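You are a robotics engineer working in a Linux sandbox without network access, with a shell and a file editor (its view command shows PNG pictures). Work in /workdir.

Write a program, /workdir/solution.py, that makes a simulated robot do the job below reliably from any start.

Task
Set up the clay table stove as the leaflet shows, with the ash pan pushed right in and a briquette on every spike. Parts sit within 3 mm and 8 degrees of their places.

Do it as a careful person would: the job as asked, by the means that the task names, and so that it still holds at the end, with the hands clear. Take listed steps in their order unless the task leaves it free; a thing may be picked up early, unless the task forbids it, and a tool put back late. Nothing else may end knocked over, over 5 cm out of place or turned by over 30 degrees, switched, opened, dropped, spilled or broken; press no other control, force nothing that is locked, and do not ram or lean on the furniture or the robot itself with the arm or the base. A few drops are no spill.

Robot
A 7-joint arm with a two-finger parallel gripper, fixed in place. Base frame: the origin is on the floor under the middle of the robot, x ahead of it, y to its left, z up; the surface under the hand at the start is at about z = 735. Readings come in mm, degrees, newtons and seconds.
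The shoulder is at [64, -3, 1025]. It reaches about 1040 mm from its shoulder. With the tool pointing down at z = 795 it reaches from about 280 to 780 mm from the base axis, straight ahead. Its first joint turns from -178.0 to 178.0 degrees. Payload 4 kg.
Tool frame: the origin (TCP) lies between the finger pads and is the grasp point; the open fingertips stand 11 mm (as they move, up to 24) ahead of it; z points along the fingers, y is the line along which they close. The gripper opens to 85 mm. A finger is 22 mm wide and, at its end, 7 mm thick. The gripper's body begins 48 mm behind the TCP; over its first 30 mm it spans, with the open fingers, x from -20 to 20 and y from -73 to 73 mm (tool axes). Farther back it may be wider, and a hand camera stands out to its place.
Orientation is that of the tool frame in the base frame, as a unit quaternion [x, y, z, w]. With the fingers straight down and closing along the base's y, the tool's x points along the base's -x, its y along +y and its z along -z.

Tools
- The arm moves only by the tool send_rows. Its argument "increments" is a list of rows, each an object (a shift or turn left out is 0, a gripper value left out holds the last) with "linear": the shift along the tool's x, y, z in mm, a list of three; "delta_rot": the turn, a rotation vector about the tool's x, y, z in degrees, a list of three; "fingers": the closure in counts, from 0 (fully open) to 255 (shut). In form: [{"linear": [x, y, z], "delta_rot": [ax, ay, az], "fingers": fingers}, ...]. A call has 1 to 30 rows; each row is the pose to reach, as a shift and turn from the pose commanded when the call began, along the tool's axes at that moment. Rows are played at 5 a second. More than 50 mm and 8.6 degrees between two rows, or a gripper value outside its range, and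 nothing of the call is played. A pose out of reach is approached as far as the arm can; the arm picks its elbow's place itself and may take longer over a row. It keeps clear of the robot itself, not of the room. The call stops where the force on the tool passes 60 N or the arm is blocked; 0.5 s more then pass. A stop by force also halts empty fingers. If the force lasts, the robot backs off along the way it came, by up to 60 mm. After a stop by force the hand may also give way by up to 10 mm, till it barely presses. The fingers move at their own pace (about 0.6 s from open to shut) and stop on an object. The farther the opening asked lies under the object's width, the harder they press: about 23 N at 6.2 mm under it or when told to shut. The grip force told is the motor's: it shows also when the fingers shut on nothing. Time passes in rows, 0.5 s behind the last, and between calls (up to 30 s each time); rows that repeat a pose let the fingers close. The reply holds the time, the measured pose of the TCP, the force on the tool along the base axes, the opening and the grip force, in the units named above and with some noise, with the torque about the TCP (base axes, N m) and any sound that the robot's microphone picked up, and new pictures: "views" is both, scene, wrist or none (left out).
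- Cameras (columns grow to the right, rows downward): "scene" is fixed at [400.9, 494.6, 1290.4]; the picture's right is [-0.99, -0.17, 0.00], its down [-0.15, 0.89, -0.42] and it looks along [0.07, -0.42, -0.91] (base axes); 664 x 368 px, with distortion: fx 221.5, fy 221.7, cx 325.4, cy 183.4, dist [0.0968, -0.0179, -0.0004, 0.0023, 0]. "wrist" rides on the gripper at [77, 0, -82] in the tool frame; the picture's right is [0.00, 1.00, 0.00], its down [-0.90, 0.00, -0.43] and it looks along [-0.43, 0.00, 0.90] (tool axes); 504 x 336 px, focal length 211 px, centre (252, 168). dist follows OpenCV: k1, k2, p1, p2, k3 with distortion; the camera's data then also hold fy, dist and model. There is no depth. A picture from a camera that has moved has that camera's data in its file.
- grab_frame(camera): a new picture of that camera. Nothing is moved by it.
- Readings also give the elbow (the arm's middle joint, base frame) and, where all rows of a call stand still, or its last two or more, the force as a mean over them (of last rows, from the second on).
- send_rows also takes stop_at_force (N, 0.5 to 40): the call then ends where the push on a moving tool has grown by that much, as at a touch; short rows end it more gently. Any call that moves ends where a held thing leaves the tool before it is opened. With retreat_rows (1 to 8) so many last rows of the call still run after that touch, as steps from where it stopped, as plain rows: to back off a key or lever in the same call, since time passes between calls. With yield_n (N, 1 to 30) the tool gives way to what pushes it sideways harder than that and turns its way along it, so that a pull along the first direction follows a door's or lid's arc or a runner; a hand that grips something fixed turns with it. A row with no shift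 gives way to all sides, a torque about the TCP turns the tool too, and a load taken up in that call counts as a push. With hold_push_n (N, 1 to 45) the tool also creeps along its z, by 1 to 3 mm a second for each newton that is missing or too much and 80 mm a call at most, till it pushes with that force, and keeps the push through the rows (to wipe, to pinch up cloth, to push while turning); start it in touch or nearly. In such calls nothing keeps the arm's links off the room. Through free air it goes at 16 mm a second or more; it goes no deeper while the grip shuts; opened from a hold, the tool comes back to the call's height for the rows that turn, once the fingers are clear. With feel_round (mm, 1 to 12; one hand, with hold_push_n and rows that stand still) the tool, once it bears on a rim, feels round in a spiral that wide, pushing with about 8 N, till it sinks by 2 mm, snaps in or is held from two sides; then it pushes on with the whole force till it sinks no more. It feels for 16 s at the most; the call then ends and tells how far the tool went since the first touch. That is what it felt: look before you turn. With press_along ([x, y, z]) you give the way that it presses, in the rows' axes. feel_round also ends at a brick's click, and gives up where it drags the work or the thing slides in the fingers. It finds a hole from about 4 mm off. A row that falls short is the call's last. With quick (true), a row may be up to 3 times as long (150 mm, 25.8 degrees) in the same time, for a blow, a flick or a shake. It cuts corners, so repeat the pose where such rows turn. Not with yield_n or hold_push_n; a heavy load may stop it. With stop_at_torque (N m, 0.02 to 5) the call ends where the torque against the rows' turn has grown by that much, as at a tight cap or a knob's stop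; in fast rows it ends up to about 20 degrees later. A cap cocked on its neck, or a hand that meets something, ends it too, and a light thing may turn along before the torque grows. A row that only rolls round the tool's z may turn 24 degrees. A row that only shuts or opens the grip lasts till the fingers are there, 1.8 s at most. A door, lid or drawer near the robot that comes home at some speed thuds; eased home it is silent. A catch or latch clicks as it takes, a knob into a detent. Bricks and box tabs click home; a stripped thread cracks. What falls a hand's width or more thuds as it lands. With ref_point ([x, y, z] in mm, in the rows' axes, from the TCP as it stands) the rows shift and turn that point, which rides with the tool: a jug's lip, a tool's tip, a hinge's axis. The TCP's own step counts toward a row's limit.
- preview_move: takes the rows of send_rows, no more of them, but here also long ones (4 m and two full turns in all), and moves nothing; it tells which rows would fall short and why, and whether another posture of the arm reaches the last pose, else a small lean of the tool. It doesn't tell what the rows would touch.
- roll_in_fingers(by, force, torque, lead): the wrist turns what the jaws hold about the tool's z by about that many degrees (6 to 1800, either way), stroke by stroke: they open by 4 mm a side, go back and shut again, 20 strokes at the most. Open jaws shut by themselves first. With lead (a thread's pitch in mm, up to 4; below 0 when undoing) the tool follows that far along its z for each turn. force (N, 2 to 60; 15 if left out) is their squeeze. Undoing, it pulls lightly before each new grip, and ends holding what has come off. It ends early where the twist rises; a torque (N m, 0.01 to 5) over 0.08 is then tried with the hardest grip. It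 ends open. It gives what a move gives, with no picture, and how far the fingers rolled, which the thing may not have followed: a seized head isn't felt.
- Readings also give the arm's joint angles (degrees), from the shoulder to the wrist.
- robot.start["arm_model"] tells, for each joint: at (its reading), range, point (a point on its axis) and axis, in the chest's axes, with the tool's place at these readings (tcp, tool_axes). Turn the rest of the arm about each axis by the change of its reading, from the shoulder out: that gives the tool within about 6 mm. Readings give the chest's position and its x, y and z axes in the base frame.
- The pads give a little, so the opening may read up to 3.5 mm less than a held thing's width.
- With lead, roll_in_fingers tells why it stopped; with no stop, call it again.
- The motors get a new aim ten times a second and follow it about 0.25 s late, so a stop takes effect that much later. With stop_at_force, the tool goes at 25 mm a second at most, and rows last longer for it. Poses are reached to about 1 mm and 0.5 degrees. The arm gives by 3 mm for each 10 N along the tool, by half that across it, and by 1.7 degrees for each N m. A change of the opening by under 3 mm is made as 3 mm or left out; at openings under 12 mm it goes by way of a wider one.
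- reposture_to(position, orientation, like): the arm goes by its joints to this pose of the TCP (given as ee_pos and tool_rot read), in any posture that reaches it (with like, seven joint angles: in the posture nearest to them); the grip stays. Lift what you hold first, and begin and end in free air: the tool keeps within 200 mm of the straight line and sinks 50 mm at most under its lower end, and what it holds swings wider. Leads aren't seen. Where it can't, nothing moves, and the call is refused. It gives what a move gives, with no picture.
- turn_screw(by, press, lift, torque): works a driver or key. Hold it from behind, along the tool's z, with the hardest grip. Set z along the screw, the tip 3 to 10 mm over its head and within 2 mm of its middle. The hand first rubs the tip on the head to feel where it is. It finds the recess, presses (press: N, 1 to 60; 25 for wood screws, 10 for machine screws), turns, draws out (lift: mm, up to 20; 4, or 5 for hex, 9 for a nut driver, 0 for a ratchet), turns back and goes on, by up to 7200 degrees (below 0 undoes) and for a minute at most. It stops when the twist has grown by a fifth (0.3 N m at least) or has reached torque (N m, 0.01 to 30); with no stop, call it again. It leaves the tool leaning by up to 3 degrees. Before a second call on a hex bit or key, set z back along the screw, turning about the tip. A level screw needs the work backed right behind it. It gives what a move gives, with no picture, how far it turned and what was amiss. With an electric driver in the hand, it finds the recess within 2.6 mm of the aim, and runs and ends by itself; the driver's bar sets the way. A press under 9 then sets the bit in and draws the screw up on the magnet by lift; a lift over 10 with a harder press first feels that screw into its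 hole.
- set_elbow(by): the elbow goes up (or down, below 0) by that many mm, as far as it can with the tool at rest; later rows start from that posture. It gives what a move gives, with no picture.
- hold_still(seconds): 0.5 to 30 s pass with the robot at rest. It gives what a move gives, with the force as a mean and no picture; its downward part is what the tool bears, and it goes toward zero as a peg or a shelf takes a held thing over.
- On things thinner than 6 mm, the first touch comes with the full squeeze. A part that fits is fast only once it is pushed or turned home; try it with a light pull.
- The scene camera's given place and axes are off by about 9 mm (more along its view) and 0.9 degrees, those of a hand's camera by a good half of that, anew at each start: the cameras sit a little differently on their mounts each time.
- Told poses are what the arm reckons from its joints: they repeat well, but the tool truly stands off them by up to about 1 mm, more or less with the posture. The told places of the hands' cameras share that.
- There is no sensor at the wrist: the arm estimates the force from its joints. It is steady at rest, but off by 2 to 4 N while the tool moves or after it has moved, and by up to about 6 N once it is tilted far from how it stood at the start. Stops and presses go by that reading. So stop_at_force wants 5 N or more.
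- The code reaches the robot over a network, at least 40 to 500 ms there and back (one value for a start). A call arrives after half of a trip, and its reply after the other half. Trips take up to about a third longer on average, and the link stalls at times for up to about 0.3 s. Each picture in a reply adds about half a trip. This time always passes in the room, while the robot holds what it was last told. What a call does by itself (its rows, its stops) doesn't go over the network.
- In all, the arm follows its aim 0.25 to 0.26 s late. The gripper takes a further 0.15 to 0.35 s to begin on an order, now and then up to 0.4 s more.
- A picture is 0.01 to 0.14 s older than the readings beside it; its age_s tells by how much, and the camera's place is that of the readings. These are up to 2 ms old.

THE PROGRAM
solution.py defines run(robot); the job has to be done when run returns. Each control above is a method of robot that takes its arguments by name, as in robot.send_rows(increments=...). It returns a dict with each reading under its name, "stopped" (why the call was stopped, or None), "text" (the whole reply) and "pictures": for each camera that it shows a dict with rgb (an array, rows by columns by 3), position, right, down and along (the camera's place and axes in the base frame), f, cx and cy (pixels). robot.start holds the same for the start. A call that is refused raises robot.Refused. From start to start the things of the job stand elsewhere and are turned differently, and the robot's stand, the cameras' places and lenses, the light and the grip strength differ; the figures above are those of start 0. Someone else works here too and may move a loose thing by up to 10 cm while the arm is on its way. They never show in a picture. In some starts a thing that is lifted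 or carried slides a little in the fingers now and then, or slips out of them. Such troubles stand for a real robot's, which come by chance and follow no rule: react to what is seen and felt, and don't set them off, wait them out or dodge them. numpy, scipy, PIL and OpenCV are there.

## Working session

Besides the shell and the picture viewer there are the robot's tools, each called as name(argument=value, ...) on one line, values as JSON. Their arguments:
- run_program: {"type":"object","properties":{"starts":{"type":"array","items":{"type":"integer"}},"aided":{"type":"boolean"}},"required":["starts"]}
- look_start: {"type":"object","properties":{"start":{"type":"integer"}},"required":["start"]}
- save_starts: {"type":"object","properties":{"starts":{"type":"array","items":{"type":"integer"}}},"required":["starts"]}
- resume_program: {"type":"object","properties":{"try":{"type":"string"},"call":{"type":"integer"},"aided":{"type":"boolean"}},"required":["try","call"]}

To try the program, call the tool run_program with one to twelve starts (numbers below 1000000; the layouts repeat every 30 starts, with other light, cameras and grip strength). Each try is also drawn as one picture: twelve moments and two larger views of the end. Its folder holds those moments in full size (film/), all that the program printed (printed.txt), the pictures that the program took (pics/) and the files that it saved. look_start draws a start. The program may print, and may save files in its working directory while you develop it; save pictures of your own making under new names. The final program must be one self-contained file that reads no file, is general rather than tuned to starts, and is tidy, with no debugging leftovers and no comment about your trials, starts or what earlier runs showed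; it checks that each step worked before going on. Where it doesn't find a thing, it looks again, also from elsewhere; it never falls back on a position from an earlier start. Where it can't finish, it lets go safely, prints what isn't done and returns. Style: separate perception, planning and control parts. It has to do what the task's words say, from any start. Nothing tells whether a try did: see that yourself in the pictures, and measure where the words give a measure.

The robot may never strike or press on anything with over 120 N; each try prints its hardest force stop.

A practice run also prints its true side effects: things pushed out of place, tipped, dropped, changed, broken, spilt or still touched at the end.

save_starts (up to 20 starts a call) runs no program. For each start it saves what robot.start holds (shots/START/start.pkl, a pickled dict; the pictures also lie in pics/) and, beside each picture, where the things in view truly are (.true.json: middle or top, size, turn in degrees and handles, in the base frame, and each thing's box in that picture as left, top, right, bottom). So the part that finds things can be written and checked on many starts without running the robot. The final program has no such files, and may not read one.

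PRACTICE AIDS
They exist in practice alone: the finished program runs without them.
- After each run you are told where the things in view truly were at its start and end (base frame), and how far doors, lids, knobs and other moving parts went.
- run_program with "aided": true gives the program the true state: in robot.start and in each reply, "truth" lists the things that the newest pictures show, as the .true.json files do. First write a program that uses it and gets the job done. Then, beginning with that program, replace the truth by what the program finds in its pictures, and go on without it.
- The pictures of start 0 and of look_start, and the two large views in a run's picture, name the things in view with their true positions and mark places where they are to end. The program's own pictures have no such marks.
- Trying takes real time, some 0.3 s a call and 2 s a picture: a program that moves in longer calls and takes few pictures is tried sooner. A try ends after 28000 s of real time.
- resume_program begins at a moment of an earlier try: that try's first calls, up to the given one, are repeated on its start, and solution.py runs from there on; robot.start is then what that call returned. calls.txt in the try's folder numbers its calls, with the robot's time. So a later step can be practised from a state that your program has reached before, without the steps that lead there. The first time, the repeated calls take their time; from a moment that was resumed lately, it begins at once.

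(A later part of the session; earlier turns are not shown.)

```bash
cd /workdir; cat src/d_planning.py; cat dev/probe.py
```

```text
# =============================================================================
# Planning
# =============================================================================

def beyond(excess, scale):
    """The cost of going past a comfortable limit."""
    return (max(0.0, excess) / scale) ** 2


class Reach:
    """Which tool poses the arm takes comfortably, with its elbow up."""

    def __init__(self, start):
        model = start["arm_model"]
        joints = np.array(model["point"])
        self.shoulder = np.r_[joints[0, :2], joints[1, 2]] + start["chest position"]
        self.upper, self.fore, self.hand = np.linalg.norm(np.diff([*joints[1::2], model["tcp"]], axis=0), axis=1)
        self.longest = 0.992 * (self.upper + self.fore)
        self.shortest = np.linalg.norm(self.upper * heading(0) + self.fore * heading(141))

    def wrist(self, pose):
        return apply(pose, (0, 0, -self.hand)) - self.shoulder

    def joints(self, pose):
        """The seven joint angles, for a wrist within the arm's length."""
        wrist = self.wrist(pose)
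        span = min(np.linalg.norm(wrist), self.longest)
        lift = math.degrees(math.atan2(math.hypot(*wrist[:2]), wrist[2])) - corner(self.upper, span, self.fore)
        bend = 180 - corner(self.upper, self.fore, span)
        rest = turn(y=-lift - bend) @ turn(z=-bearing(wrist)) @ pose @ turn(z=180)
        return [bearing(wrist), lift, 0.0, bend, -bearing(rest[:2, 2]), tilt(rest), -bearing(rest[2, :2] * [-1, 1])]

    def strain(self, pose):
        """Near 0 for an easy pose, infinite for one that is not to be tried."""
        _, _, _, bend, twist, nod, roll = self.joints(pose)
        if np.linalg.norm(self.wrist(pose)) > self.longest + 0.1 or bend > 140 or not 6 < nod < 108:
            return math.inf
        if abs(twist) > 110 or abs(roll) > 150:
            return math.inf
        return ((roll / 100) ** 4 + (twist / 70) ** 2 + beyond(36 - bend, 8) + beyond(26 - bend, 2)
                + beyond(bend - 130, 6) + beyond(18 - nod, 8))

    def within_reach(self, pose):
        """The pose, moved towards the robot or away from it as far as the arm's length and its wrist demand."""
        wrist = self.wrist(pose)
        radius, outwards = math.hypot(*wrist[:2]), heading(bearing(wrist))
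        near, far = (math.sqrt(max(0.0, span ** 2 - wrist[2] ** 2)) for span in (self.shortest, self.longest))
        for wanted in [*np.arange(np.clip(radius, near, far), near, -1.0), near]:
            moved = shift(*(wanted - radius) * outwards) @ pose
            if self.joints(moved)[5] < 114:
                break
        return moved


@dataclass
class Grip:
    """A way to hold a part: the tool's pose in its frame, and the openings that go with it.

    The part may hang lower than planned by `sag`. A `blind` grip is one in which the camera cannot measure it.
    """
    tool: np.ndarray
    width: float
    opening: float
    release: float
    cost: float = 0.0
    sag: float = 0.0
    least_gap: float = 0.5
    along_fingers: bool = False
    blind: bool = False

    def backed_off(self, tool, by):
        """A pose on the way to or from the part."""
        slant = min(by, 35.0) if self.along_fingers else 0.0
        return raised(tool @ shift(z=-slant), by - slant)


def pinch(point, orientation, depth, width):
    """The tool's pose with the fingertips `depth` beyond the point."""
    return located(orientation, point) @ shift(z=depth - fingertip_reach(width))


def grips_for(thing):
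    """The ways in which the thing may be held, whether or not there is room for them."""
    if thing.shape is ASH_PAN:
        for side, lean in ((0, 15), (0, 25), (0, 5), (0, -5), (180, -15)):
            for opening in (40, 28):
                yield Grip(pinch((-83.5, 0, 6.5), hand(side, lean), 0, 18), 18, opening, 30,
                           abs(lean - 15) / 15 + (opening < 40), sag=20, blind=side == 180)
    elif thing.shape is GRATE:
        for side, lean in itertools.product(range(0, 360, 30), (15, 25, 5)):
            yield Grip(pinch((0, 0, 54), hand(side, lean), 12, 18), 18, 44, 34, abs(lean - 15) / 15)
    elif thing.shape is GRILL_PAN:
        # The rim has sixteen facets. It is held best at their corners, but the handles are in the way at two.
        for angle, way in itertools.product([22.5 * k for k in range(16) if k % 8], (1, -1)):
            orientation = turn(z=angle) @ turn(y=15) @ hand(90 * way)
            yield Grip(pinch(116 * heading(angle) + [0, 0, 4], orientation, 0, 4), 4, 17, 17,
                       2 * (abs(wrap(angle, 180)) < 30), sag=40, along_fingers=True)
    elif tilt(thing.pose) < 25:
        depth, width, pitch = (11, 34.7, 60) if thing.shape is BRIQUETTE else (8.5, 24, 30)
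        point = (thing.shape.corners[:, 2].max() - depth) * UP
        for side, lean, spare in itertools.product(range(0, 360, pitch), (12, 22, 32, 2, -12), (22, 11)):
            yield Grip(pinch(point, hand(side, lean), depth, width), width, width + spare, width + 7,
                       abs(lean - 12) / 12 + (spare < 22))
    else:
        yield from grips_for_fallen(thing)


def grips_for_fallen(thing):
    """Grips on a briquette or a pan rest that is not standing: across it, or by its ends.

    A pan rest may also be gripped askew. It then squares itself between the fingers, in a way that is not known.
    """
    is_rest = thing.shape is REST
    sides = bearing(thing.pose[:3, 2]) + np.arange(0, 360, 30 if is_rest else 90)
    for side, roll, lean in itertools.product(sides, (0, 20, -20) if is_rest else (0,), range(-30, 61, 10)):
        orientation = inverse(thing.pose) @ turn(z=side) @ turn(x=roll) @ hand(0, lean)
        askew = 0.2 < abs(orientation[2, 1]) < 0.98
        if not askew or is_rest and roll == 0:
            span = np.ptp(thing.shape.corners @ orientation[:3, 1])
            width = REST_HEIGHT if askew else span
            for depth, spare in itertools.product((9, 3), (20, 9)):
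                cost = 2 * (depth < 9) + (spare < 20) + abs(roll) / 10 + (lean - 10) ** 2 / 1000 + 10 * askew
                yield Grip(pinch(thing.shape.centre, orientation, depth, width), width, span + spare, width + 12,
                           cost, blind=askew)


def ways_down(thing, grip, angles):
    """Orientations in which a held thing may be put down, each with its cost.

    It is tipped from upright by one of the angles about the line between the fingers; with no angles it stays as it
    lies. A small thing may be let go a little short of that, and rocks the rest of the way.
    """
    if not angles:
        return [(0.0, thing.pose)]
    closing = grip.tool[:3, 1]
    slacks = {BRIQUETTE: (0, 8, -8, 16, -16), REST: (0, 10, -10, 20, -20)}.get(thing.shape, (0,))
    return [((slack / 9) ** 2, turn(*(angle + slack) * closing))
            for angle in angles for slack in slacks if abs(closing[2]) < 0.3]


def hanging(pan, grip, angle):
    """The grill pan's pose with its gripped side swung up by that angle about its far side."""
    hinge = pan @ turn(z=bearing(origin(grip.tool))) @ shift(x=-110)
    return hinge @ turn(y=-angle) @ inverse(hinge) @ pan


def clearance(body, obstacles):
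    """The smallest gap between a thing and the obstacles, up to 12 mm."""
    points, gap = apply(body.pose, body.shape.skin), 12.0
    for obstacle in obstacles:
        corners = obstacle.corners
        near = points[((points > corners.min(0) - gap) & (points < corners.max(0) + gap)).all(1)]
        if len(near):
            gap = min(gap, obstacle.gaps(near).min())
            if obstacle.shape.is_small:
                gap = min(gap, body.gaps(corners).min())
    return gap


@dataclass
class Seat:
    """A place for a part. It is lined up at `lead` from there and let go at `short` from there."""
    name: str
    shape: Shape
    pose: np.ndarray
    lead: tuple
    short: tuple = (0, 0, 0)

    def turns(self):
        """The poses in which the part is let go, all alike but for the part's symmetry."""
        return [shift(*self.short) @ self.pose @ turn(z=angle) for angle in range(0, 360, self.shape.period or 30)]

    def errors(self, thing):
        """How far the thing is from this place: in mm, and in degrees."""
        offset = inverse(self.pose) @ thing.pose
        twist = abs(wrap(yaw(offset), self.shape.period)) if self.shape.period else 0.0
        away = float(np.linalg.norm(thing.centre - apply(self.pose, self.shape.centre)))
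        return away, math.hypot(tilt(offset), twist)

    def is_filled(self, thing, at_a_pinch=False):
        """Whether the thing is within 3 mm and 8 degrees of this place, with a margin for the errors of seeing."""
        away, askew = self.errors(thing)
        return away < 2.7 and askew < 7 if at_a_pinch else away < 2.2 and askew < 5.5

    def is_left(self, thing, before):
        """Whether the thing has clearly moved since it was seen in this place, and no longer fills it."""
        moved = np.linalg.norm(thing.centre - before.centre) > 1.5 or tilt(thing.pose) > tilt(before.pose) + 4
        return moved and not self.is_filled(thing, at_a_pinch=True)

    def is_entered(self, thing):
        """Whether the thing needs no more carrying: it is in place, or it is the ash pan part way into its slot."""
        x, y, z = origin(inverse(self.pose) @ thing.pose)
        sliding = self.shape is ASH_PAN and x > -75 and math.hypot(y, z) < 6 and self.errors(thing)[1] < 6
        return sliding or self.is_filled(thing)


def seats(scene):
    """The places in the leaflet's order."""
    stove = scene.stove.pose
    inwards = stove[:3, 0]
    yield Seat("ash pan", ASH_PAN, stove @ shift(-38, 0, SLOT_FLOOR - 0.5), -135 * inwards + 5 * UP, -50 * inwards)
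    yield Seat("grate", GRATE, stove @ shift(z=LEDGE_HEIGHT), 64 * UP)
    off_centre = (origin(scene.placed.get("grate", scene.stove).pose) - origin(stove)) * [1, 1, 0]
    for number, spike in enumerate(sorted(SPIKES, key=lambda spike: -spike[0]), 1):
        pose = shift(*0.7 * off_centre) @ stove @ shift(*spike, LEDGE_HEIGHT + GRATE_THICKNESS)
        yield Seat(f"briquette {number}", BRIQUETTE, pose, 28 * UP)
    for number, pin in enumerate(PINS, 1):
        yield Seat(f"pan rest {number}", REST, stove @ shift(*pin, STOVE_HEIGHT), 22 * UP)
    yield Seat("grill pan", GRILL_PAN, stove @ shift(z=STOVE_HEIGHT + REST_HEIGHT) @ turn(z=90), 7 * UP)


@dataclass
class Plan:
    thing: Thing
    grip: Grip
    goal: np.ndarray
    cost: float


class Planner:
    """Chooses grips and goals that the arm reaches and that leave the hand room."""

    SQUEEZE_FOR_LEVEL_PAN = 25.0

    def __init__(self, scene, reach):
        self.scene, self.reach = scene, reach
        self.squeeze = 23.0

    @property
    def hang(self):
        """How steeply the grill pan has to hang so that the fingers, with their squeeze, bear it by its rim."""
        return min(40.0, math.degrees(math.acos(min(1.0, self.squeeze / self.SQUEEZE_FOR_LEVEL_PAN))))

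    def hang_on_the_spot(self, pan, grip):
        """As much of that hang as the arm reaches without drawing the pan away from that pose."""
        for angle in np.arange(self.hang, 0, -2):
            tool = raised(hanging(pan, grip, angle) @ grip.tool, 7)
            if distance(tool, self.reach.within_reach(tool)) < 3:
                return angle
        return 0.0

    def way_up(self, pan, grip):
        """Tool poses that tip the grill pan up and lift it. On the bench it is drawn nearer, round the stove."""
        scene, aside = self.scene, 0
        on_stove = pan.pose[2, 3] > scene.level + 40
        hang = self.hang_on_the_spot(pan.pose, grip) if on_stove else self.hang
        away, obstacles = heading(bearing(pan.centre - scene.stove.centre)), [scene.stove, *scene.placed.values()]
        for share, lift in ((0.25, 0), (0.5, 0), (0.75, 0), (1, 0), (1, 35), (1, 70)):
            for aside in range(aside, 100, 10):
                pose = shift(*aside * away + lift * UP) @ hanging(pan.pose, grip, share * hang)
                tool = self.reach.within_reach(pose @ grip.tool)
                if on_stove or clearance(Thing(GRILL_PAN, tool @ inverse(grip.tool)), obstacles) > 10:
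                    break
            yield tool

    def tightness(self, grip, tool, opening, thing):
        """The cost of bringing the hand to that pose, with that opening, to take or leave the thing."""
        strain = self.reach.strain(tool)
        if strain + self.reach.strain(grip.backed_off(tool, 45)) == math.inf:
            return math.inf
        obstacles, gap = self.scene.obstacles(thing), math.inf
        for by in (7 if grip.along_fingers else 0, 20, 50, 90):
            gap = min(gap, clearance(Thing(hand_shape(round(opening)), grip.backed_off(tool, by)), obstacles))
            if gap < grip.least_gap:
                return math.inf
        return strain + beyond(6 - gap, 1.5)

    def cost_to_take(self, thing, grip):
        return grip.cost + self.tightness(grip, thing.pose @ grip.tool, grip.opening, thing)

    def cost_to_leave(self, thing, grip, goal, lead):
        tool = goal @ grip.tool
        cost = self.reach.strain(shift(*lead) @ tool) + self.tightness(grip, tool, grip.release, thing)
        if thing.shape is GRILL_PAN and cost < math.inf:
            cost += (self.hang - self.hang_on_the_spot(goal, grip)) / 2
        return cost

    def best_goal(self, thing, grip, goals, lead, limit):
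        """The cheapest of the goals for a thing held with that grip, as (cost, goal), if it is under the limit."""
        best = (limit, None)
        options = [(cost + self.reach.strain(goal @ grip.tool), cost, goal) for cost, goal in goals if cost < limit]
        for bound, cost, goal in sorted(options, key=lambda option: option[0]):
            if bound >= best[0]:
                break
            cost += self.cost_to_leave(thing, grip, goal, lead)
            if cost < best[0]:
                best = (cost, goal)
        return best

    def takings(self, things, **changes):
        """All ways to take one of the things, as plans without a goal, the cheapest first."""
        ways = [(thing, replace(grip, **changes)) for thing in things for grip in grips_for(thing)]
        plans = [Plan(thing, grip, None, self.cost_to_take(thing, grip)) for thing, grip in ways]
        return sorted((plan for plan in plans if plan.cost < math.inf), key=lambda plan: plan.cost)

    def transfer(self, takings, goals, lead):
        """The best plan that goes on from one of the takings to a goal, or None. `goals` lists a taking's goals."""
        best = Plan(None, None, None, math.inf)
        for taking in takings:
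            if taking.cost >= best.cost:
                break
            cost, goal = self.best_goal(taking.thing, taking.grip, goals(taking), lead, best.cost - taking.cost)
            if goal is not None:
                best = replace(taking, goal=goal, cost=taking.cost + cost)
        return best if best.thing else None

    def fill(self, seat, parts):
        """The best plan that brings one of the parts to the seat, or None."""
        takings = self.takings([part for part in parts if tilt(part.pose) < 25])
        goals = [(0.0, goal) for goal in seat.turns()]
        return self.transfer([taking for taking in takings if not taking.grip.blind], lambda taking: goals, seat.lead)

    def pushing_grip(self, pan, home):
        """A grip near the end of the ash pan's handle that leaves the hand room all the way in."""
        grips = [Grip(pinch((-87, 0, 6.5), hand(0, lean), 0, 18), 18, 34, 28, abs(lean - 15) / 5)
                 for lean in (15, 20, 10)]
        return min(grips, key=lambda grip: self.cost_to_take(pan, grip) + self.cost_to_leave(pan, grip, home, 60 * UP))

    def runway(self):
        return Thing(RUNWAY, self.scene.stove.pose)

    def in_the_way(self, seat):
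        """Loose things that lie in the place, or where the part has to pass."""
        spaces = [Thing(seat.shape, seat.pose), Thing(seat.shape, shift(*seat.lead) @ seat.pose)]
        if seat.shape is ASH_PAN:
            spaces.append(self.runway())
        return [thing for thing in self.scene.loose if any(thing.gap_to(space) < 0 for space in spaces)]

    def spare_spots(self, thing):
        """Some free spots on the board, roomy and near ones first, each with the turns in which the thing fits."""
        scene = self.scene
        others = scene.things(thing) + ([] if "ash pan" in scene.placed else [self.runway()])
        spots = apply(scene.board.pose, [(x, y, 25) for x in range(-130, 100, 30) for y in range(-400, 401, 30)])
        rooms = np.min([other.gaps(spots) for other in others], axis=0).clip(None, 150)
        radii = np.linalg.norm((spots - self.reach.shoulder)[:, :2], axis=1)
        merits = rooms - np.linalg.norm(spots - thing.centre, axis=1) / 15 - np.abs(radii - 560) / 4
        count, spacing = (5, 70) if thing.shape.is_small else (16, 20)
        angles = range(-90, 91, 30) if thing.shape is ASH_PAN else range(0, 360, 30)
        found = []
        for index in np.argsort(-merits):
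            spot = shift(*spots[index, :2])
            if len(found) < count and rooms[index] > 45 and all(distance(spot, other) > spacing for other, _ in found):
                places = {angle: Thing(thing.shape, spot @ resting(thing.shape, turn(z=angle), scene.level))
                          for angle in angles}
                fitting = [angle for angle, place in places.items() if scene.on_board(place.corners).all()
                           and all(place.gap_to(other) > 10 for other in others)]
                found += [(spot, fitting)] if fitting else []
        return found

    def set_aside(self, thing, **changes):
        """A plan that leaves the thing on a free spot: standing if it can be, else nearer to that, else as it lies."""
        def goals(taking):
            return [(cost, spot @ resting(thing.shape, turn(z=angle) @ orientation, self.scene.level))
                    for cost, orientation in ways_down(thing, taking.grip, tipped) for angle in angles]

        stages = [(0, 180) if thing.shape is BRIQUETTE else (0,)]
        stages += [(90, -90)] if tilt(thing.pose) > 165 else []
        stages += [()] if tilt(thing.pose) > 25 else []
        takings = self.takings([thing], **changes)
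        for tipped, (spot, angles) in itertools.product(stages, self.spare_spots(thing) if takings else []):
            if plan := self.transfer(takings, goals, 20 * UP):
                return plan
        return None

    def way_out(self, parts):
        """A plan that sets one of the parts aside, or else a loose thing that is next to one, or None.

        As a last resort the hand feels its way into a spot where it may brush against something.
        """
        gaps = {thing: min(thing.gap_to(part) for part in parts) for thing in self.scene.loose if thing not in parts}
        neighbours = sorted((thing for thing in gaps if gaps[thing] < 60), key=gaps.get)
        plans = itertools.chain((self.set_aside(thing) for thing in [*parts, *neighbours]),
                                (self.set_aside(part, least_gap=-2.0) for part in parts))
        return next(filter(None, plans), None)


# ---- development probe ----
import pickle, time as _time
np.set_printoptions(precision=1, suppress=True, linewidth=200)
_LOG = open('log.txt', 'w')
_J = [None]
def _log(*a):
    t = _J[0].arm.reading['t'] if _J[0] else 0
    print(f'[{t:6.1f} c{_N[0]}]', *a, file=_LOG, flush=True)
_N = [0]; _VIEWS = []
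_print = print
def print(*a, **k):
    _print(*a, **k)
    if 'file' not in k: _log('!!', *a)
def _wrap(cls, name, after):
    f = getattr(cls, name) if cls else globals()[name]
    def g(*a, **k):
        r = f(*a, **k); after(r, *a, **k); return r
    if cls: setattr(cls, name, g)
    else: globals()[name] = g
def _d(t): return f'{t.shape.name} {t.centre} tilt {tilt(t.pose):.1f} yaw {yaw(t.pose):.1f} sup {t.support:.2f}/{t.shown}'
def _truth(arm, t):
    T = [x for x in arm.reading.get('truth') or [] if t.shape.name in x['name']]
    if not T: return ''
    x = min(T, key=lambda x: np.linalg.norm(t.centre - x['centre'])); return f" ERR {t.centre - x['centre']} tt {x['tilt']}"
class _Robot:
    def __init__(s, r): s._r = r; s.start = r.start; s.Refused = r.Refused
    def __getattr__(s, n):
        def f(**k):
            _N[0] += 1; r = getattr(s._r, n)(**k)
            extra = [l for l in r['text'].split('\n') if not l.startswith(('t:', 'ee_pos', 'tool_rot', 'contact_force', 'wrist_torque', 'opening', 'finger_force', 'joint angles', 'elbow', 'chest', 'joints allow', 'picture', 'wrist', 'truth', 'mean'))]
            if r['stopped'] or extra: _log('  reply', r['stopped'], r['ee_pos'], r['contact_force'], r['opening'], ' | '.join(extra)[:260])
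            return r
        return f
def _looked(v, arm):
    _VIEWS.append(dict(image=arm.reading['pictures']['wrist'], tool=arm.pose, opening=arm.opening, mount=arm.camera.mount, truth=arm.reading.get('truth'), call=_N[0]))
_wrap(Arm, 'look', _looked)
_wrap(Job, '__init__', lambda r, j, robot: _J.__setitem__(0, j))
_wrap(Scene, 'find_loose', lambda r, s, *a, **k: _log('found (v%d)' % (len(_VIEWS) - 1), _d(s.stove), *['\n      ' + _d(t) for t in s.loose]))
_wrap(Scene, 'follow', lambda r, s, t, v: _log('follow v%d' % (len(_VIEWS) - 1), r, _d(rated(t, [v], s.things(t))), _truth(_J[0].arm, t)))
_wrap(Scene, 'seated', lambda r, s, t, v: _log('seated v%d' % (len(_VIEWS) - 1), _d(r), 'moved', r.centre - t.centre, _truth(_J[0].arm, r)))
_wrap(Scene, 'settle', lambda r, s, t, v: _log('settle v%d' % (len(_VIEWS) - 1), _d(t), '=>', 'gone' if t in s.refuted else _d(s.loose[-1]) + _truth(_J[0].arm, s.loose[-1])))
_wrap(Arm, 'straighten', lambda r, a, h: _log('straightened', a.reading['joint angles']))
_wrap(Scene, 'drift', lambda r, s, v, h: _log('   drift', origin(r)))
_wrap(Seat, 'is_filled', lambda r, s, t, **k: s.errors(t)[0] < 20 and _log('   errors', s.name, np.array(s.errors(t))))
def _inhand(r, shape, grasp, v, o):
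    old = Thing(shape, v.hand.pose @ grasp); R = v.hand.pose[:3, :3]
    _log('in hand v%d' % (len(_VIEWS) - 1), f'{shape.name} sup {r.support:.2f}/{r.shown} slide', R.T @ (r.centre - old.centre), rotation_vector(inverse(v.hand.pose) @ r.pose @ inverse(old.pose) @ v.hand.pose), f'w {_J[0].arm.opening}', _truth(_J[0].arm, r))
_wrap(None, 'find_in_hand', _inhand)
_wrap(Planner, 'transfer', lambda r, *a, **k: _log('plan', r and (r.thing.shape.name, r.thing.centre, round(r.cost, 1), lean_and_side(r.thing.pose @ r.grip.tool), lean_and_side(r.goal @ r.grip.tool)[1], r.grip.opening)))
_f = Job.let_go
_LAST = [None]
def _insp(r, j, seat, left):
    if seat.shape is GRILL_PAN and _LAST[0] is not None:
        tool, grip = _LAST[0]; nominal = tool @ inverse(grip.tool); g = np.linalg.norm(grip.tool[:2, 3]); out = apply(nominal, grip.tool[:3, 3]) - origin(nominal); a = bearing(out)
        _log('   pan: seen - nominal (towards grip, across, up)', apply(turn(z=-a), origin(r.pose) - origin(nominal)), 'seen - left', apply(turn(z=-a), origin(r.pose) - origin(left.pose)), 'nominal tilt', apply(turn(z=-a), nominal[:3, 2]) * 57.3)
_wrap(Job, 'inspect', _insp)
def _lg(j):
    _LAST[0] = j.arm.pose, j.grip
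    _log('let go', j.held.shape.name, Thing(j.held.shape, j.arm.pose @ j.grasp).centre, j.arm.reading['contact_force'], j.arm.reading['joint angles']); return _f(j)
Job.let_go = _lg
_run = run
def run(robot):
    try: _run(_Robot(robot))
    finally:
        _log('end', _time.process_time()); pickle.dump(_VIEWS, open('views.pkl', 'wb'))
```

```bash
cd /workdir; grep -n "" runs/042_start181/log.txt | sed -n '1,400p' | awk 'length<260' | tail -110 | cut -c1-220
```

```text
285:[1014.6 c465]    errors pan rest 2 [3.3 0.5]
286:[1014.6 c465]    drift [0. 0. 0.]
287:[1014.6 c465] seated v109 pan rest [721.6 194.  861.1] tilt 0.1 yaw 0.2 sup 0.56/167 moved [-0.  -0.9 -0.4]  ERR [-0.4 -1.   3.1] tt 0
288:[1014.6 c465]    errors pan rest 2 [3.3 0.5]
289:[1014.6 c465] plan ('pan rest', array([635.8, 343.3, 858.5]), 0.0, (array([ -0.2, -12.6,   0. ]), 30.199631996916228), 30.18966350839334, 46)
290:[1022.0 c467] follow v110 True pan rest [635.9 343.3 858.5] tilt 0.6 yaw 0.8 sup 0.79/46  ERR [-1.1 -0.7  0.5] tt 0
291:[1033.1 c475] in hand v111 pan rest sup 0.76/35 slide [ 0.2  0.1 -1.1] [ 0.1 -0.   0. ] w 23.2  ERR [-1.2 -0.7  1.1] tt 0
292:[1033.1 c475]    drift [ 0.5  0.2 -0. ]
293:[1035.3 c477] in hand v112 pan rest sup 0.79/35 slide [ 0.3 -0.  -0.4] [ 0.  -0.1  0. ] w 23.2  ERR [-1.  -0.1  2.3] tt 1
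294:[1035.3 c477]    drift [ 0.4  0.4 -0.1]
295:[1043.2 c482] let go pan rest [635.9 343.5 860.7] [-1.6, 0.6, 1.1] [27.3, 48.3, -6.6, 65.4, 5.5, 54.2, -3.8]
296:[1049.7 c486]    drift [0.6 0.7 0. ]
297:[1049.7 c486] seated v113 pan rest [636.  343.7 861.7] tilt 0.2 yaw 0.2 sup 0.79/55 moved [-0.2  0.7 -0. ]  ERR [-1.  -0.3  3.7] tt 0
298:[1049.7 c486]    errors pan rest 2 [0.7 0. ]
299:[1049.7 c486]    errors pan rest 2 [0.7 0. ]
300:[1064.0 c492] straightened [3.5, 25.8, -0.6, 68.8, 0.3, 73.5, -0.1]
301:[1080.7 c498]    drift [0. 0. 0.]
302:[1080.7 c498] seated v118 ash pan [681.7 290.2 776.2] tilt 0.4 yaw -2.6 sup 0.62/27 moved [-1.7 -3.3  0. ]  ERR [-2.3 -2.8  4.2] tt 0
303:[1080.7 c498]    errors ash pan [4.  2.8]
304:[1080.7 c498]    drift [0. 0. 0.]
305:[1080.7 c498] seated v118 grate [721.7 293.6 825.7] tilt 0.1 yaw 0.1 sup 0.61/726 moved [-0.5  0.1 -0.4]  ERR [-0.3 -0.4  3.7] tt 0
306:[1080.7 c498]    drift [0. 0. 0.]
307:[1080.7 c498] seated v118 briquette [775.8 293.8 825.6] tilt 0.4 yaw -0.2 sup 0.60/339 moved [-0.2  0.1 -0.3]  ERR [-0.2 -0.2  3.6] tt 0
308:[1080.7 c498]    drift [0. 0. 0.]
309:[1080.7 c498] seated v118 briquette [748.9 340.3 825.6] tilt 0.4 yaw -0.5 sup 0.62/323 moved [-0.1 -0.3 -0.4]  ERR [-0.1  0.3  3.6] tt 0
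310:[1080.7 c498]    drift [0. 0. 0.]
311:[1080.7 c498] seated v118 briquette [748.6 246.8 825.4] tilt 0.3 yaw 1.3 sup 0.59/337 moved [-0.5 -0.  -0.3]  ERR [-0.4 -0.2  3.4] tt 0
312:[1080.7 c498]    drift [0. 0. 0.]
313:[1080.7 c498] seated v118 briquette [694.1 340.1 825.4] tilt 0.2 yaw 0.3 sup 0.60/317 moved [-0.4 -0.3 -0.4]  ERR [-0.9  0.1  3.4] tt 0
314:[1080.7 c498]    drift [0. 0. 0.]
315:[1080.7 c498] seated v118 briquette [695.2 246.9 825.4] tilt 0.2 yaw -0.8 sup 0.56/303 moved [-0.4 -0.3 -0.3]  ERR [ 0.2 -1.1  3.4] tt 0
316:[1080.7 c498]    drift [0. 0. 0.]
317:[1080.7 c498] seated v118 briquette [667.5 293.4 825.4] tilt 0.3 yaw -1.4 sup 0.60/302 moved [-0.1 -0.1 -0.2]  ERR [-0.5 -0.6  3.4] tt 180
318:[1080.7 c498]    drift [0. 0. 0.]
319:[1080.7 c498] seated v118 pan rest [807.5 344.2 861.6] tilt 0.2 yaw 0.2 sup 0.58/230 moved [-0.5  0.3 -0.4]  ERR [-0.5  0.2  3.6] tt 0
320:[1080.7 c498]    drift [0. 0. 0.]
321:[1080.7 c498] seated v118 pan rest [636.2 343.3 861.2] tilt 0.2 yaw 0.2 sup 0.51/146 moved [ 0.2 -0.4 -0.5]  ERR [-0.8 -0.7  3.2] tt 0
322:[1080.7 c498]    drift [0. 0. 0.]
323:[1080.7 c498] seated v118 pan rest [721.4 194.2 861.1] tilt 0.2 yaw 0.2 sup 0.50/207 moved [-0.3 -0.7 -0.4]  ERR [-0.6 -0.8  3.1] tt 0
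325:[1124.0 c519]    drift [-0.2 -0.1  0.1]
326:[1124.0 c519] seated v121 ash pan [683.1 292.2 775.8] tilt 0.2 yaw 0.0 sup 0.00/11 moved [-0.1 -1.7 -0.1]  ERR [ 0.1 -0.8  3.8] tt 0
327:[1124.0 c519]    drift [-0.2 -0.1  0.1]
328:[1124.0 c519] seated v121 ash pan [682.5 288.9 776. ] tilt 0.4 yaw -2.0 sup 0.00/10 moved [ 0.8 -1.3 -0.1]  ERR [-0.5 -4.1  4. ] tt 0
329:[1124.0 c519] !! ash pan: the ash pan is not seen in its place
330:[1153.0 c533] found (v127) stove [722.2 294.  804.7] tilt 0.2 yaw 0.2 sup 0.78/1424 
331:      grill pan [688.2 599.1 777.5] tilt 0.3 yaw 0.0 sup 0.81/657 
332:      ash pan [683.3 294.3 775.9] tilt 0.2 yaw 1.4 sup 0.70/95
334:[1201.9 c555]    drift [-0.3 -0.1  0. ]
335:[1201.9 c555] seated v130 ash pan [683.2 293.7 775.9] tilt 0.2 yaw 0.4 sup 0.00/11 moved [-0.  -0.2 -0. ]  ERR [ 0.2 -0.3  3.9] tt 0
336:[1201.9 c555]    drift [-0.3 -0.1  0. ]
337:[1201.9 c555] seated v130 ash pan [683.4 292.4 775.9] tilt 0.1 yaw 1.4 sup 0.00/11 moved [ 0.  -1.9 -0. ]  ERR [ 0.4 -1.6  3.9] tt 0
338:[1201.9 c555] !! ash pan: the ash pan is not seen in its place
339:[1215.0 c562] straightened [26.4, 25.7, -0.7, 69.1, 0.2, 73.2, 0.1]
340:[1240.3 c571] straightened [27.4, 25.6, -0.5, 69.2, 0.0, 73.1, 0.0]
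341:[1247.0 c573] found (v136) stove [722.2 294.  804.7] tilt 0.2 yaw 0.2 sup 0.78/1424 
342:      grill pan [688.3 599.7 777.1] tilt 0.3 yaw 0.1 sup 0.85/655 
343:      ash pan [683.8 293.9 776. ] tilt 0.2 yaw 0.7 sup 0.70/90
345:[1291.1 c591]    drift [-0.4 -0.  -0. ]
346:[1291.1 c591] seated v139 ash pan [683.  292.8 775.9] tilt 0.2 yaw -0.3 sup 0.00/11 moved [-0.2 -1.1  0. ]  ERR [ 0.  -2.2  3.9] tt 0
347:[1291.1 c591]    drift [-0.4 -0.  -0. ]
348:[1291.1 c591] seated v139 ash pan [683.2 295.3 776. ] tilt 0.2 yaw 1.1 sup 0.00/11 moved [-0.6  1.4  0. ]  ERR [0.2 0.3 4. ] tt 0
349:[1291.1 c591] !! ash pan: the ash pan is not seen in its place
350:[1304.3 c598] straightened [26.6, 25.8, -0.7, 68.9, 0.4, 73.4, -0.2]
351:[1329.9 c607] straightened [27.6, 25.5, -0.2, 69.4, 0.1, 73.0, -0.1]
352:[1336.5 c609] found (v145) stove [722.2 294.  804.7] tilt 0.2 yaw 0.2 sup 0.78/1424 
353:      grill pan [688.1 599.2 777.7] tilt 0.2 yaw 0.1 sup 0.82/653 
354:      ash pan [683.9 296.  775.9] tilt 0.1 yaw 1.2 sup 0.70/88
356:[1384.7 c631]    drift [-0.4 -0.2  0.1]
357:[1384.7 c631] seated v148 ash pan [682.7 295.1 775.8] tilt 0.2 yaw 0.8 sup 0.00/11 moved [-0.5  1.2 -0.1]  ERR [-0.3  1.1  3.8] tt 0
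358:[1384.7 c631]    drift [-0.4 -0.2  0.1]
359:[1384.7 c631] seated v148 ash pan [682.8 297.3 775.9] tilt 0.1 yaw 2.0 sup 0.00/14 moved [-1.1  1.3 -0.1]  ERR [-0.2  3.3  3.9] tt 0
360:[1384.7 c631] !! ash pan: the ash pan is not seen in its place
361:[1397.8 c638] straightened [26.5, 25.7, -0.5, 69.0, 0.0, 73.2, 0.3]
362:[1423.4 c647] straightened [28.5, 25.6, 0.9, 69.3, -0.4, 73.0, 0.3]
363:[1430.0 c649] found (v154) stove [722.2 294.  804.7] tilt 0.2 yaw 0.2 sup 0.78/1424 
364:      grill pan [688.4 599.6 777.3] tilt 0.4 yaw 0.1 sup 0.76/647 
365:      ash pan [684.  294.6 775.9] tilt 0.2 yaw 0.3 sup 0.68/90
367:[1477.7 c670]    drift [-0.2  0.   0.2]
368:[1477.7 c670] seated v157 ash pan [683.  294.6 775.7] tilt 0.2 yaw 1.2 sup 0.00/10 moved [-0.2  0.7 -0.2]  ERR [0.  0.6 3.7] tt 0
369:[1477.7 c670]    drift [-0.2  0.   0.2]
370:[1477.7 c670] seated v157 ash pan [683.1 283.2 775.4] tilt 2.7 yaw -5.5 sup 0.71/20 moved [ -0.9 -11.4  -0.5]  ERR [  0.1 -10.8   3.4] tt 0
371:[1477.7 c670]    errors ash pan [10.7  6.4]
372:[1477.7 c670]    errors ash pan [10.7  6.4]
373:[1477.7 c670] plan ('ash pan', array([683.1, 283.2, 775.4]), np.float64(13.1), (array([ -2.3, -13.6,   0. ]), -5.210112549675478), 0.1791304224809441, 40)
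375:[1482.7 c671] !! ash pan: a move was stopped (stopped in row 21: the force on the tool passed its limit at 60 N (the readings are from after the stop); the commanded pose is now the measured one)
376:[1482.7 c672]   reply None [595.6, 292.0, 922.3] [-2.1, 0.8, -1.5] 40.0 stops so far: 1, the hardest at 60 N
377:[1484.6 c673]   reply None [527.1, 529.6, 993.2] [-0.2, -0.1, 1.1] 84.8 stops so far: 1, the hardest at 60 N
378:[1489.5 c674]   reply None [527.1, 529.5, 993.5] [-0.3, -0.1, 1.1] 84.8 stops so far: 1, the hardest at 60 N
379:[1490.4 c675]   reply None [527.0, 370.1, 994.8] [-0.6, 3.0, 2.1] 84.8 stops so far: 1, the hardest at 60 N
380:[1492.8 c676]   reply None [527.0, 370.1, 994.9] [-0.6, 3.1, 2.2] 84.8 stops so far: 1, the hardest at 60 N
381:[1493.7 c677]   reply None [527.6, 189.1, 994.8] [-1.8, 2.2, 0.4] 84.8 stops so far: 1, the hardest at 60 N
382:[1496.1 c678]   reply None [527.5, 189.4, 994.7] [-1.7, 2.1, 0.3] 84.8 stops so far: 1, the hardest at 60 N
383:[1497.0 c679]   reply None [527.3, 189.4, 1075.4] [-1.1, 1.6, 0.6] 84.8 stops so far: 1, the hardest at 60 N
384:[1498.6 c680]   reply None [615.7, 70.6, 1074.5] [0.2, 1.3, 1.1] 84.8 stops so far: 1, the hardest at 60 N
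385:[1502.7 c680] straightened [6.6, 25.8, -0.9, 69.0, 0.4, 73.3, -0.1]
386:[1502.7 c681]   reply None [526.5, -11.1, 994.8] [-1.4, 1.0, 1.8] 84.8 stops so far: 1, the hardest at 60 N
387:[1507.0 c682]   reply None [526.5, -11.0, 994.9] [-1.4, 1.0, 1.8] 84.8 stops so far: 1, the hardest at 60 N
388:[1507.9 c683]   reply None [532.6, 111.2, 995.3] [-0.2, 0.7, 0.1] 84.8 stops so far: 1, the hardest at 60 N
389:[1515.0 c684]   reply None [533.2, 120.6, 995.2] [0.6, 1.0, -0.2] 84.8 stops so far: 1, the hardest at 60 N
390:[1517.1 c685]   reply None [533.2, 120.6, 995.3] [0.5, 1.0, -0.2] 84.8 stops so far: 1, the hardest at 60 N
391:[1518.0 c686]   reply None [533.1, -99.7, 994.5] [-0.7, 1.7, 1.0] 84.8 stops so far: 1, the hardest at 60 N
392:[1520.5 c687]   reply None [533.1, -99.5, 994.3] [-0.7, 1.8, 1.0] 84.8 stops so far: 1, the hardest at 60 N
393:[1521.4 c687] found (v163) stove [722.2 294.  804.7] tilt 0.2 yaw 0.2 sup 0.78/1424 
394:      grill pan [688.2 599.1 777.1] tilt 0.1 yaw 0.2 sup 0.87/657 
395:      ash pan [683.6 294.6 776. ] tilt 0.1 yaw 1.2 sup 0.68/91
396:[1521.4 c688]   reply None [653.4, 295.7, 911.0] [-1.0, -0.1, 0.1] 84.8 stops so far: 1, the hardest at 60 N
397:[1532.3 c689]   reply None [591.4, 294.7, 850.0] [-1.3, -1.0, 0.3] 34.0 stops so far: 1, the hardest at 60 N
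398:[1535.2 c690]   reply None [591.5, 294.7, 850.5] [-1.3, -0.9, 0.2] 34.0 stops so far: 1, the hardest at 60 N
399:[1536.4 c691]   reply None [591.3, 293.3, 850.3] [0.3, 0.0, 0.7] 34.0 stops so far: 1, the hardest at 60 N
400:[1537.5 c692]   reply None [591.6, 293.8, 850.4] [0.0, 1.1, 1.4] 34.0 stops so far: 1, the hardest at 60 N
```

```bash
cd /workdir; grep -n "!!\|reply" runs/042_start191/log.txt | head -30 | cut -c1-250; echo; grep -n "lined up" runs/042_start191/log.txt
```

```text
23:[ 164.5 c60]   reply stopped in row 10: the force on the tool changed by as much as was asked; the commanded pose now lies on the row's line, as far along as the tool got [539.0, 244.1, 786.1] [-1.7, 0.7, 0.3] 18.1 stopped in row 10: the force on 
76:[ 358.8 c164] !! briquette 4: things are not where they were around the briquette
180:[ 727.4 c346]   reply stopped in row 7: the force on the tool changed by as much as was asked; the commanded pose now lies on the row's line, as far along as the tool got [592.0, 326.2, 940.8] [0.4, 1.5, -1.6] 4.1 stopped in row 7: the force on t
183:[ 736.0 c349]   reply stopped in row 3: the force on the tool changed by as much as was asked; the commanded pose now lies on the row's line, as far along as the tool got [586.4, 331.2, 941.3] [3.0, -0.1, -1.0] 3.6 stopped in row 3: the force on 
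186:[ 744.8 c353]   reply stopped in row 6: the force on the tool changed by as much as was asked; the commanded pose now lies on the row's line, as far along as the tool got [585.6, 331.3, 943.5] [3.0, 0.2, -2.2] 4.1 stopped in row 6: the force on t
189:[ 754.4 c357]   reply stopped in row 7: the force on the tool changed by as much as was asked; the commanded pose now lies on the row's line, as far along as the tool got [586.6, 331.8, 944.5] [4.1, -1.0, -1.9] 4.1 stopped in row 7: the force on 
192:[ 758.7 c359] !! grill pan: the grill pan could not be lined up
194:[ 772.6 c363]   reply stopped in row 22: the force on the tool changed by as much as was asked; the commanded pose now lies on the row's line, as far along as the tool got [551.2, 463.8, 846.5] [-0.3, 0.9, 0.2] 3.6 stopped in row 22: the force on
195:[ 778.6 c364]   reply stopped in row 3: the force on the tool changed by as much as was asked; the commanded pose now lies on the row's line, as far along as the tool got [550.2, 463.2, 844.3] [0.1, 0.7, 0.5] 4.1 stopped in row 3: the force on th
452:[1942.9 c744] !! grate: no grate was found
489:[2064.3 c786] !! grate: no grate was found
526:[2215.4 c828] !! grate: no grate was found
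563:[2366.6 c870] !! grate: no grate was found
600:[2516.3 c912] !! grate: no grate was found
637:[2666.3 c954] !! grate: no grate was found
638:[2666.3 c954] !! Stopped: the grate could not be put in its place. Not put in place: grate, briquette 1, briquette 2, briquette 4, briquette 5, briquette 6, grill pan.

192:[ 758.7 c359] !! grill pan: the grill pan could not be lined up
```

```bash
cd /workdir; head -30 runs/042_start181/log.txt | cut -c1-200; sed -n '668,674p' runs/042_start181/calls.txt | cut -c1-300; dev/py chk.py 042 2>&1 | tail -30
```

```text
[   7.8 c1] straightened [-30.7, 25.6, 1.9, 67.4, -1.1, 75.0, 1.1]
[  56.4 c22] found (v9) stove [722.2 294.  804.7] tilt 0.2 yaw 0.2 sup 0.78/1424 
      grill pan [687.9 599.2 778.1] tilt 0.3 yaw 0.0 sup 0.80/1127 
      grate [753.   59.5 779.6] tilt 0.0 yaw 30.1 sup 0.72/836 
      ash pan [590.6 110.5 763.1] tilt 0.9 yaw 89.9 sup 0.71/531 
      briquette [645.6 -94.8 774.6] tilt 0.0 yaw 10.9 sup 0.77/153 
      briquette [715.8 -94.5 774.5] tilt 0.0 yaw 20.8 sup 0.76/173 
      briquette [575.5 -95.3 774.6] tilt 0.0 yaw 0.4 sup 0.72/210 
      briquette [638.3 -30.1 774.6] tilt 0.0 yaw -4.8 sup 0.72/172 
      briquette [480.6  43.7 764.6] tilt 0.0 yaw 17.9 sup 0.71/214 
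      briquette [785.7 -94.6 774.6] tilt 0.0 yaw 32.6 sup 0.66/226 
      pan rest [482.1 544.9 751.8] tilt 0.0 yaw 0.0 sup 0.79/198 
      pan rest [558.2 371.3 761.8] tilt 0.0 yaw 0.0 sup 0.74/175 
      pan rest [622.1 439.7 761.7] tilt 0.0 yaw 0.0 sup 0.72/299
[  56.4 c22] plan ('ash pan', array([590.6, 110.5, 763.1]), np.float64(1.6), (array([ 0.1, -5.9,  0. ]), 89.92017544598275), 0.1917051321897788, 40)
[  95.2 c25] follow v10 True ash pan [590.1 109.2 763.1] tilt 0.9 yaw 90.2 sup 0.83/87  ERR [ 0.1 -1.8  3.1] tt 0
[ 112.7 c33] in hand v11 ash pan sup 0.81/69 slide [-0.2  0.1 -0.3] [ 0.  -0.5 -0.1] w 18.0  ERR [-1.3  0.1  2.6] tt 1
[ 112.7 c33]    drift [0. 0. 0.]
[ 121.5 c36] in hand v12 ash pan sup 0.80/68 slide [0. 0. 0.] [ 0.  -0.3 -0.1] w 18.0  ERR [-0.7  0.2  3. ] tt 0
[ 121.5 c36]    drift [0. 0. 0.]
[ 139.5 c47] let go ash pan [633.4 293.3 776.2] [-1.5, 0.8, -0.5] [31.3, 47.5, -2.3, 84.9, 7.3, 42.6, -38.5]
[ 159.0 c59]   reply stopped in row 10: the force on the tool changed by as much as was asked; the commanded pose now lies on the row's line, as far along as the tool got [590.9, 293.1, 790.3] [-2.2, 
[ 177.0 c67]    drift [-0.2 -0.3 -0.1]
[ 177.0 c67] seated v15 ash pan [683.4 293.5 776.1] tilt 0.4 yaw 0.4 sup 0.68/256 moved [ 0.2 -0.4  0.2]  ERR [0.4 0.5 4.1] tt 0
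[ 177.0 c67]    drift [-0.2 -0.3 -0.1]
[ 177.0 c67] seated v15 ash pan [632.9 293.2 776.3] tilt 0.4 yaw 0.4 sup 0.36/269 moved [-0.5 -0.1  0.1]  ERR [-50.1   0.2   4.3] tt 0
[ 177.0 c67]    errors ash pan [0.5 0.3]
[ 177.0 c67] plan ('grate', array([753. ,  59.5, 779.6]), 0.0, (array([ -0., -15.,   0.]), 0.12765194821808723), 30.18757158348297, 44)
[ 182.8 c69] follow v16 False grate [753.   59.5 779.6] tilt 0.0 yaw 30.1 sup 0.18/170  ERR [ 60.  -23.5   3.6] tt 0
[ 182.8 c69] !! grate: things are not where they were around the grate
668 1473.6 s send_rows
669 1476.8 s send_rows
670 1477.7 s send_rows
671 1482.7 s send_rows
672 1484.6 s send_rows
673 1489.5 s send_rows
674 1490.4 s send_rows
42_start102 12 pan:1.0/0/0 gra:1.0/0/0 bri:1.0/1/0 bri:1.3/0/0 bri:1.6/0/0 bri:1.3/0/0 bri:2.1/0/0 bri:0.0/0/0 res:0.6/0/0 res:0.9/0/0 res:1.0/0/0 pan:1.0/0/0 letgo 12 str 3 oor 0
42_start160 12 pan:1.0/0/0 gra:1.0/0/0 bri:0.0/0/0 bri:1.0/0/0 bri:0.2/0/0 bri:0.8/0/0 bri:1.0/0/0 bri:1.0/0/0 res:0.6/0/0 res:0.9/0/0 res:0.0/0/0 pan:1.0/1/0 letgo 12 str 2 oor 0
42_start163 12 pan:1.0/0/0 gra:1.0/0/0 bri:0.0/0/0 bri:0.2/0/0 bri:0.8/0/0 bri:1.0/0/0 bri:0.8/0/0 bri:1.0/0/0 res:0.6/0/0 res:0.9/0/0 res:1.0/0/0 pan:0.0/0/0 letgo 12 str 5 oor 0
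42_start181 11 pan:1.0/0/0 gra:0.0/0/0 bri:0.0/0/0 bri:0.8/0/0 bri:0.2/0/0 bri:0.8/0/0 bri:1.3/1/0 bri:0.0/0/180 res:0.6/0/0 res:0.9/0/0 res:0.0/0/0 letgo 15 str 19 oor 0
42_start182 12 pan:1.0/0/0 gra:0.0/0/0 bri:1.0/0/0 bri:0.2/0/0 bri:1.3/0/0 bri:1.6/0/0 bri:1.3/0/180 bri:1.0/0/180 res:0.6/0/0 res:0.9/0/0 res:0.0/0/0 pan:1.0/0/0 letgo 15 str 11 oor 0
42_start191 11 pan:4.1/7/0 gra:3.2/6/0 bri:10.0/7/0 bri:9.0/7/0 bri:8.0/7/0 bri:7.0/7/0 bri:4.1/7/0 bri:3.6/7/0 res:11.3/0/0 res:11.1/0/0 res:12.0/0/0 letgo 17 str 19 oor 0
42_start195 12 pan:1.4/0/0 gra:1.4/0/0 bri:1.0/0/0 bri:0.2/1/0 bri:0.2/0/0 bri:0.2/0/0 bri:0.8/0/0 bri:1.0/0/0 res:0.6/0/0 res:0.9/0/0 res:0.0/0/0 pan:0.0/0/0 letgo 12 str 4 oor 0
42_start197 12 pan:1.0/0/0 gra:1.4/0/0 bri:0.0/0/0 bri:1.2/1/0 bri:0.8/0/0 bri:0.2/0/0 bri:0.8/0/0 bri:1.4/0/0 res:0.6/0/0 res:0.9/0/0 res:1.0/0/0 pan:1.4/0/0 letgo 12 str 4 oor 0
42_start198 12 pan:1.0/0/0 gra:1.4/0/0 bri:0.0/0/0 bri:1.2/0/0 bri:0.8/0/0 bri:1.2/0/0 bri:0.8/0/0 bri:1.0/1/0 res:0.6/0/0 res:0.9/0/0 res:1.0/0/0 pan:1.0/0/0 letgo 12 str 5 oor 0
42_start199 12 pan:0.0/0/0 gra:0.0/0/0 bri:0.0/0/0 bri:0.2/0/0 bri:0.8/0/0 bri:0.8/0/0 bri:0.2/0/0 bri:0.0/0/0 res:0.6/0/0 res:0.9/0/0 res:0.0/0/0 pan:1.4/0/0 letgo 12 str 3 oor 0
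42_start203 12 pan:1.0/0/0 gra:0.0/0/0 bri:0.0/1/0 bri:1.0/0/0 bri:1.0/0/0 bri:0.2/0/0 bri:0.2/0/0 bri:0.0/0/0 res:0.6/0/0 res:0.9/0/0 res:0.0/0/0 pan:1.0/0/0 letgo 12 str 3 oor 0
42_start204 12 pan:1.4/0/0 gra:0.0/0/0 bri:0.0/0/0 bri:0.2/0/0 bri:1.0/0/0 bri:0.2/0/0 bri:0.8/0/0 bri:0.0/0/0 res:0.6/0/0 res:0.9/0/0 res:0.0/0/0 pan:1.0/0/0 letgo 15 str 5 oor 0
```

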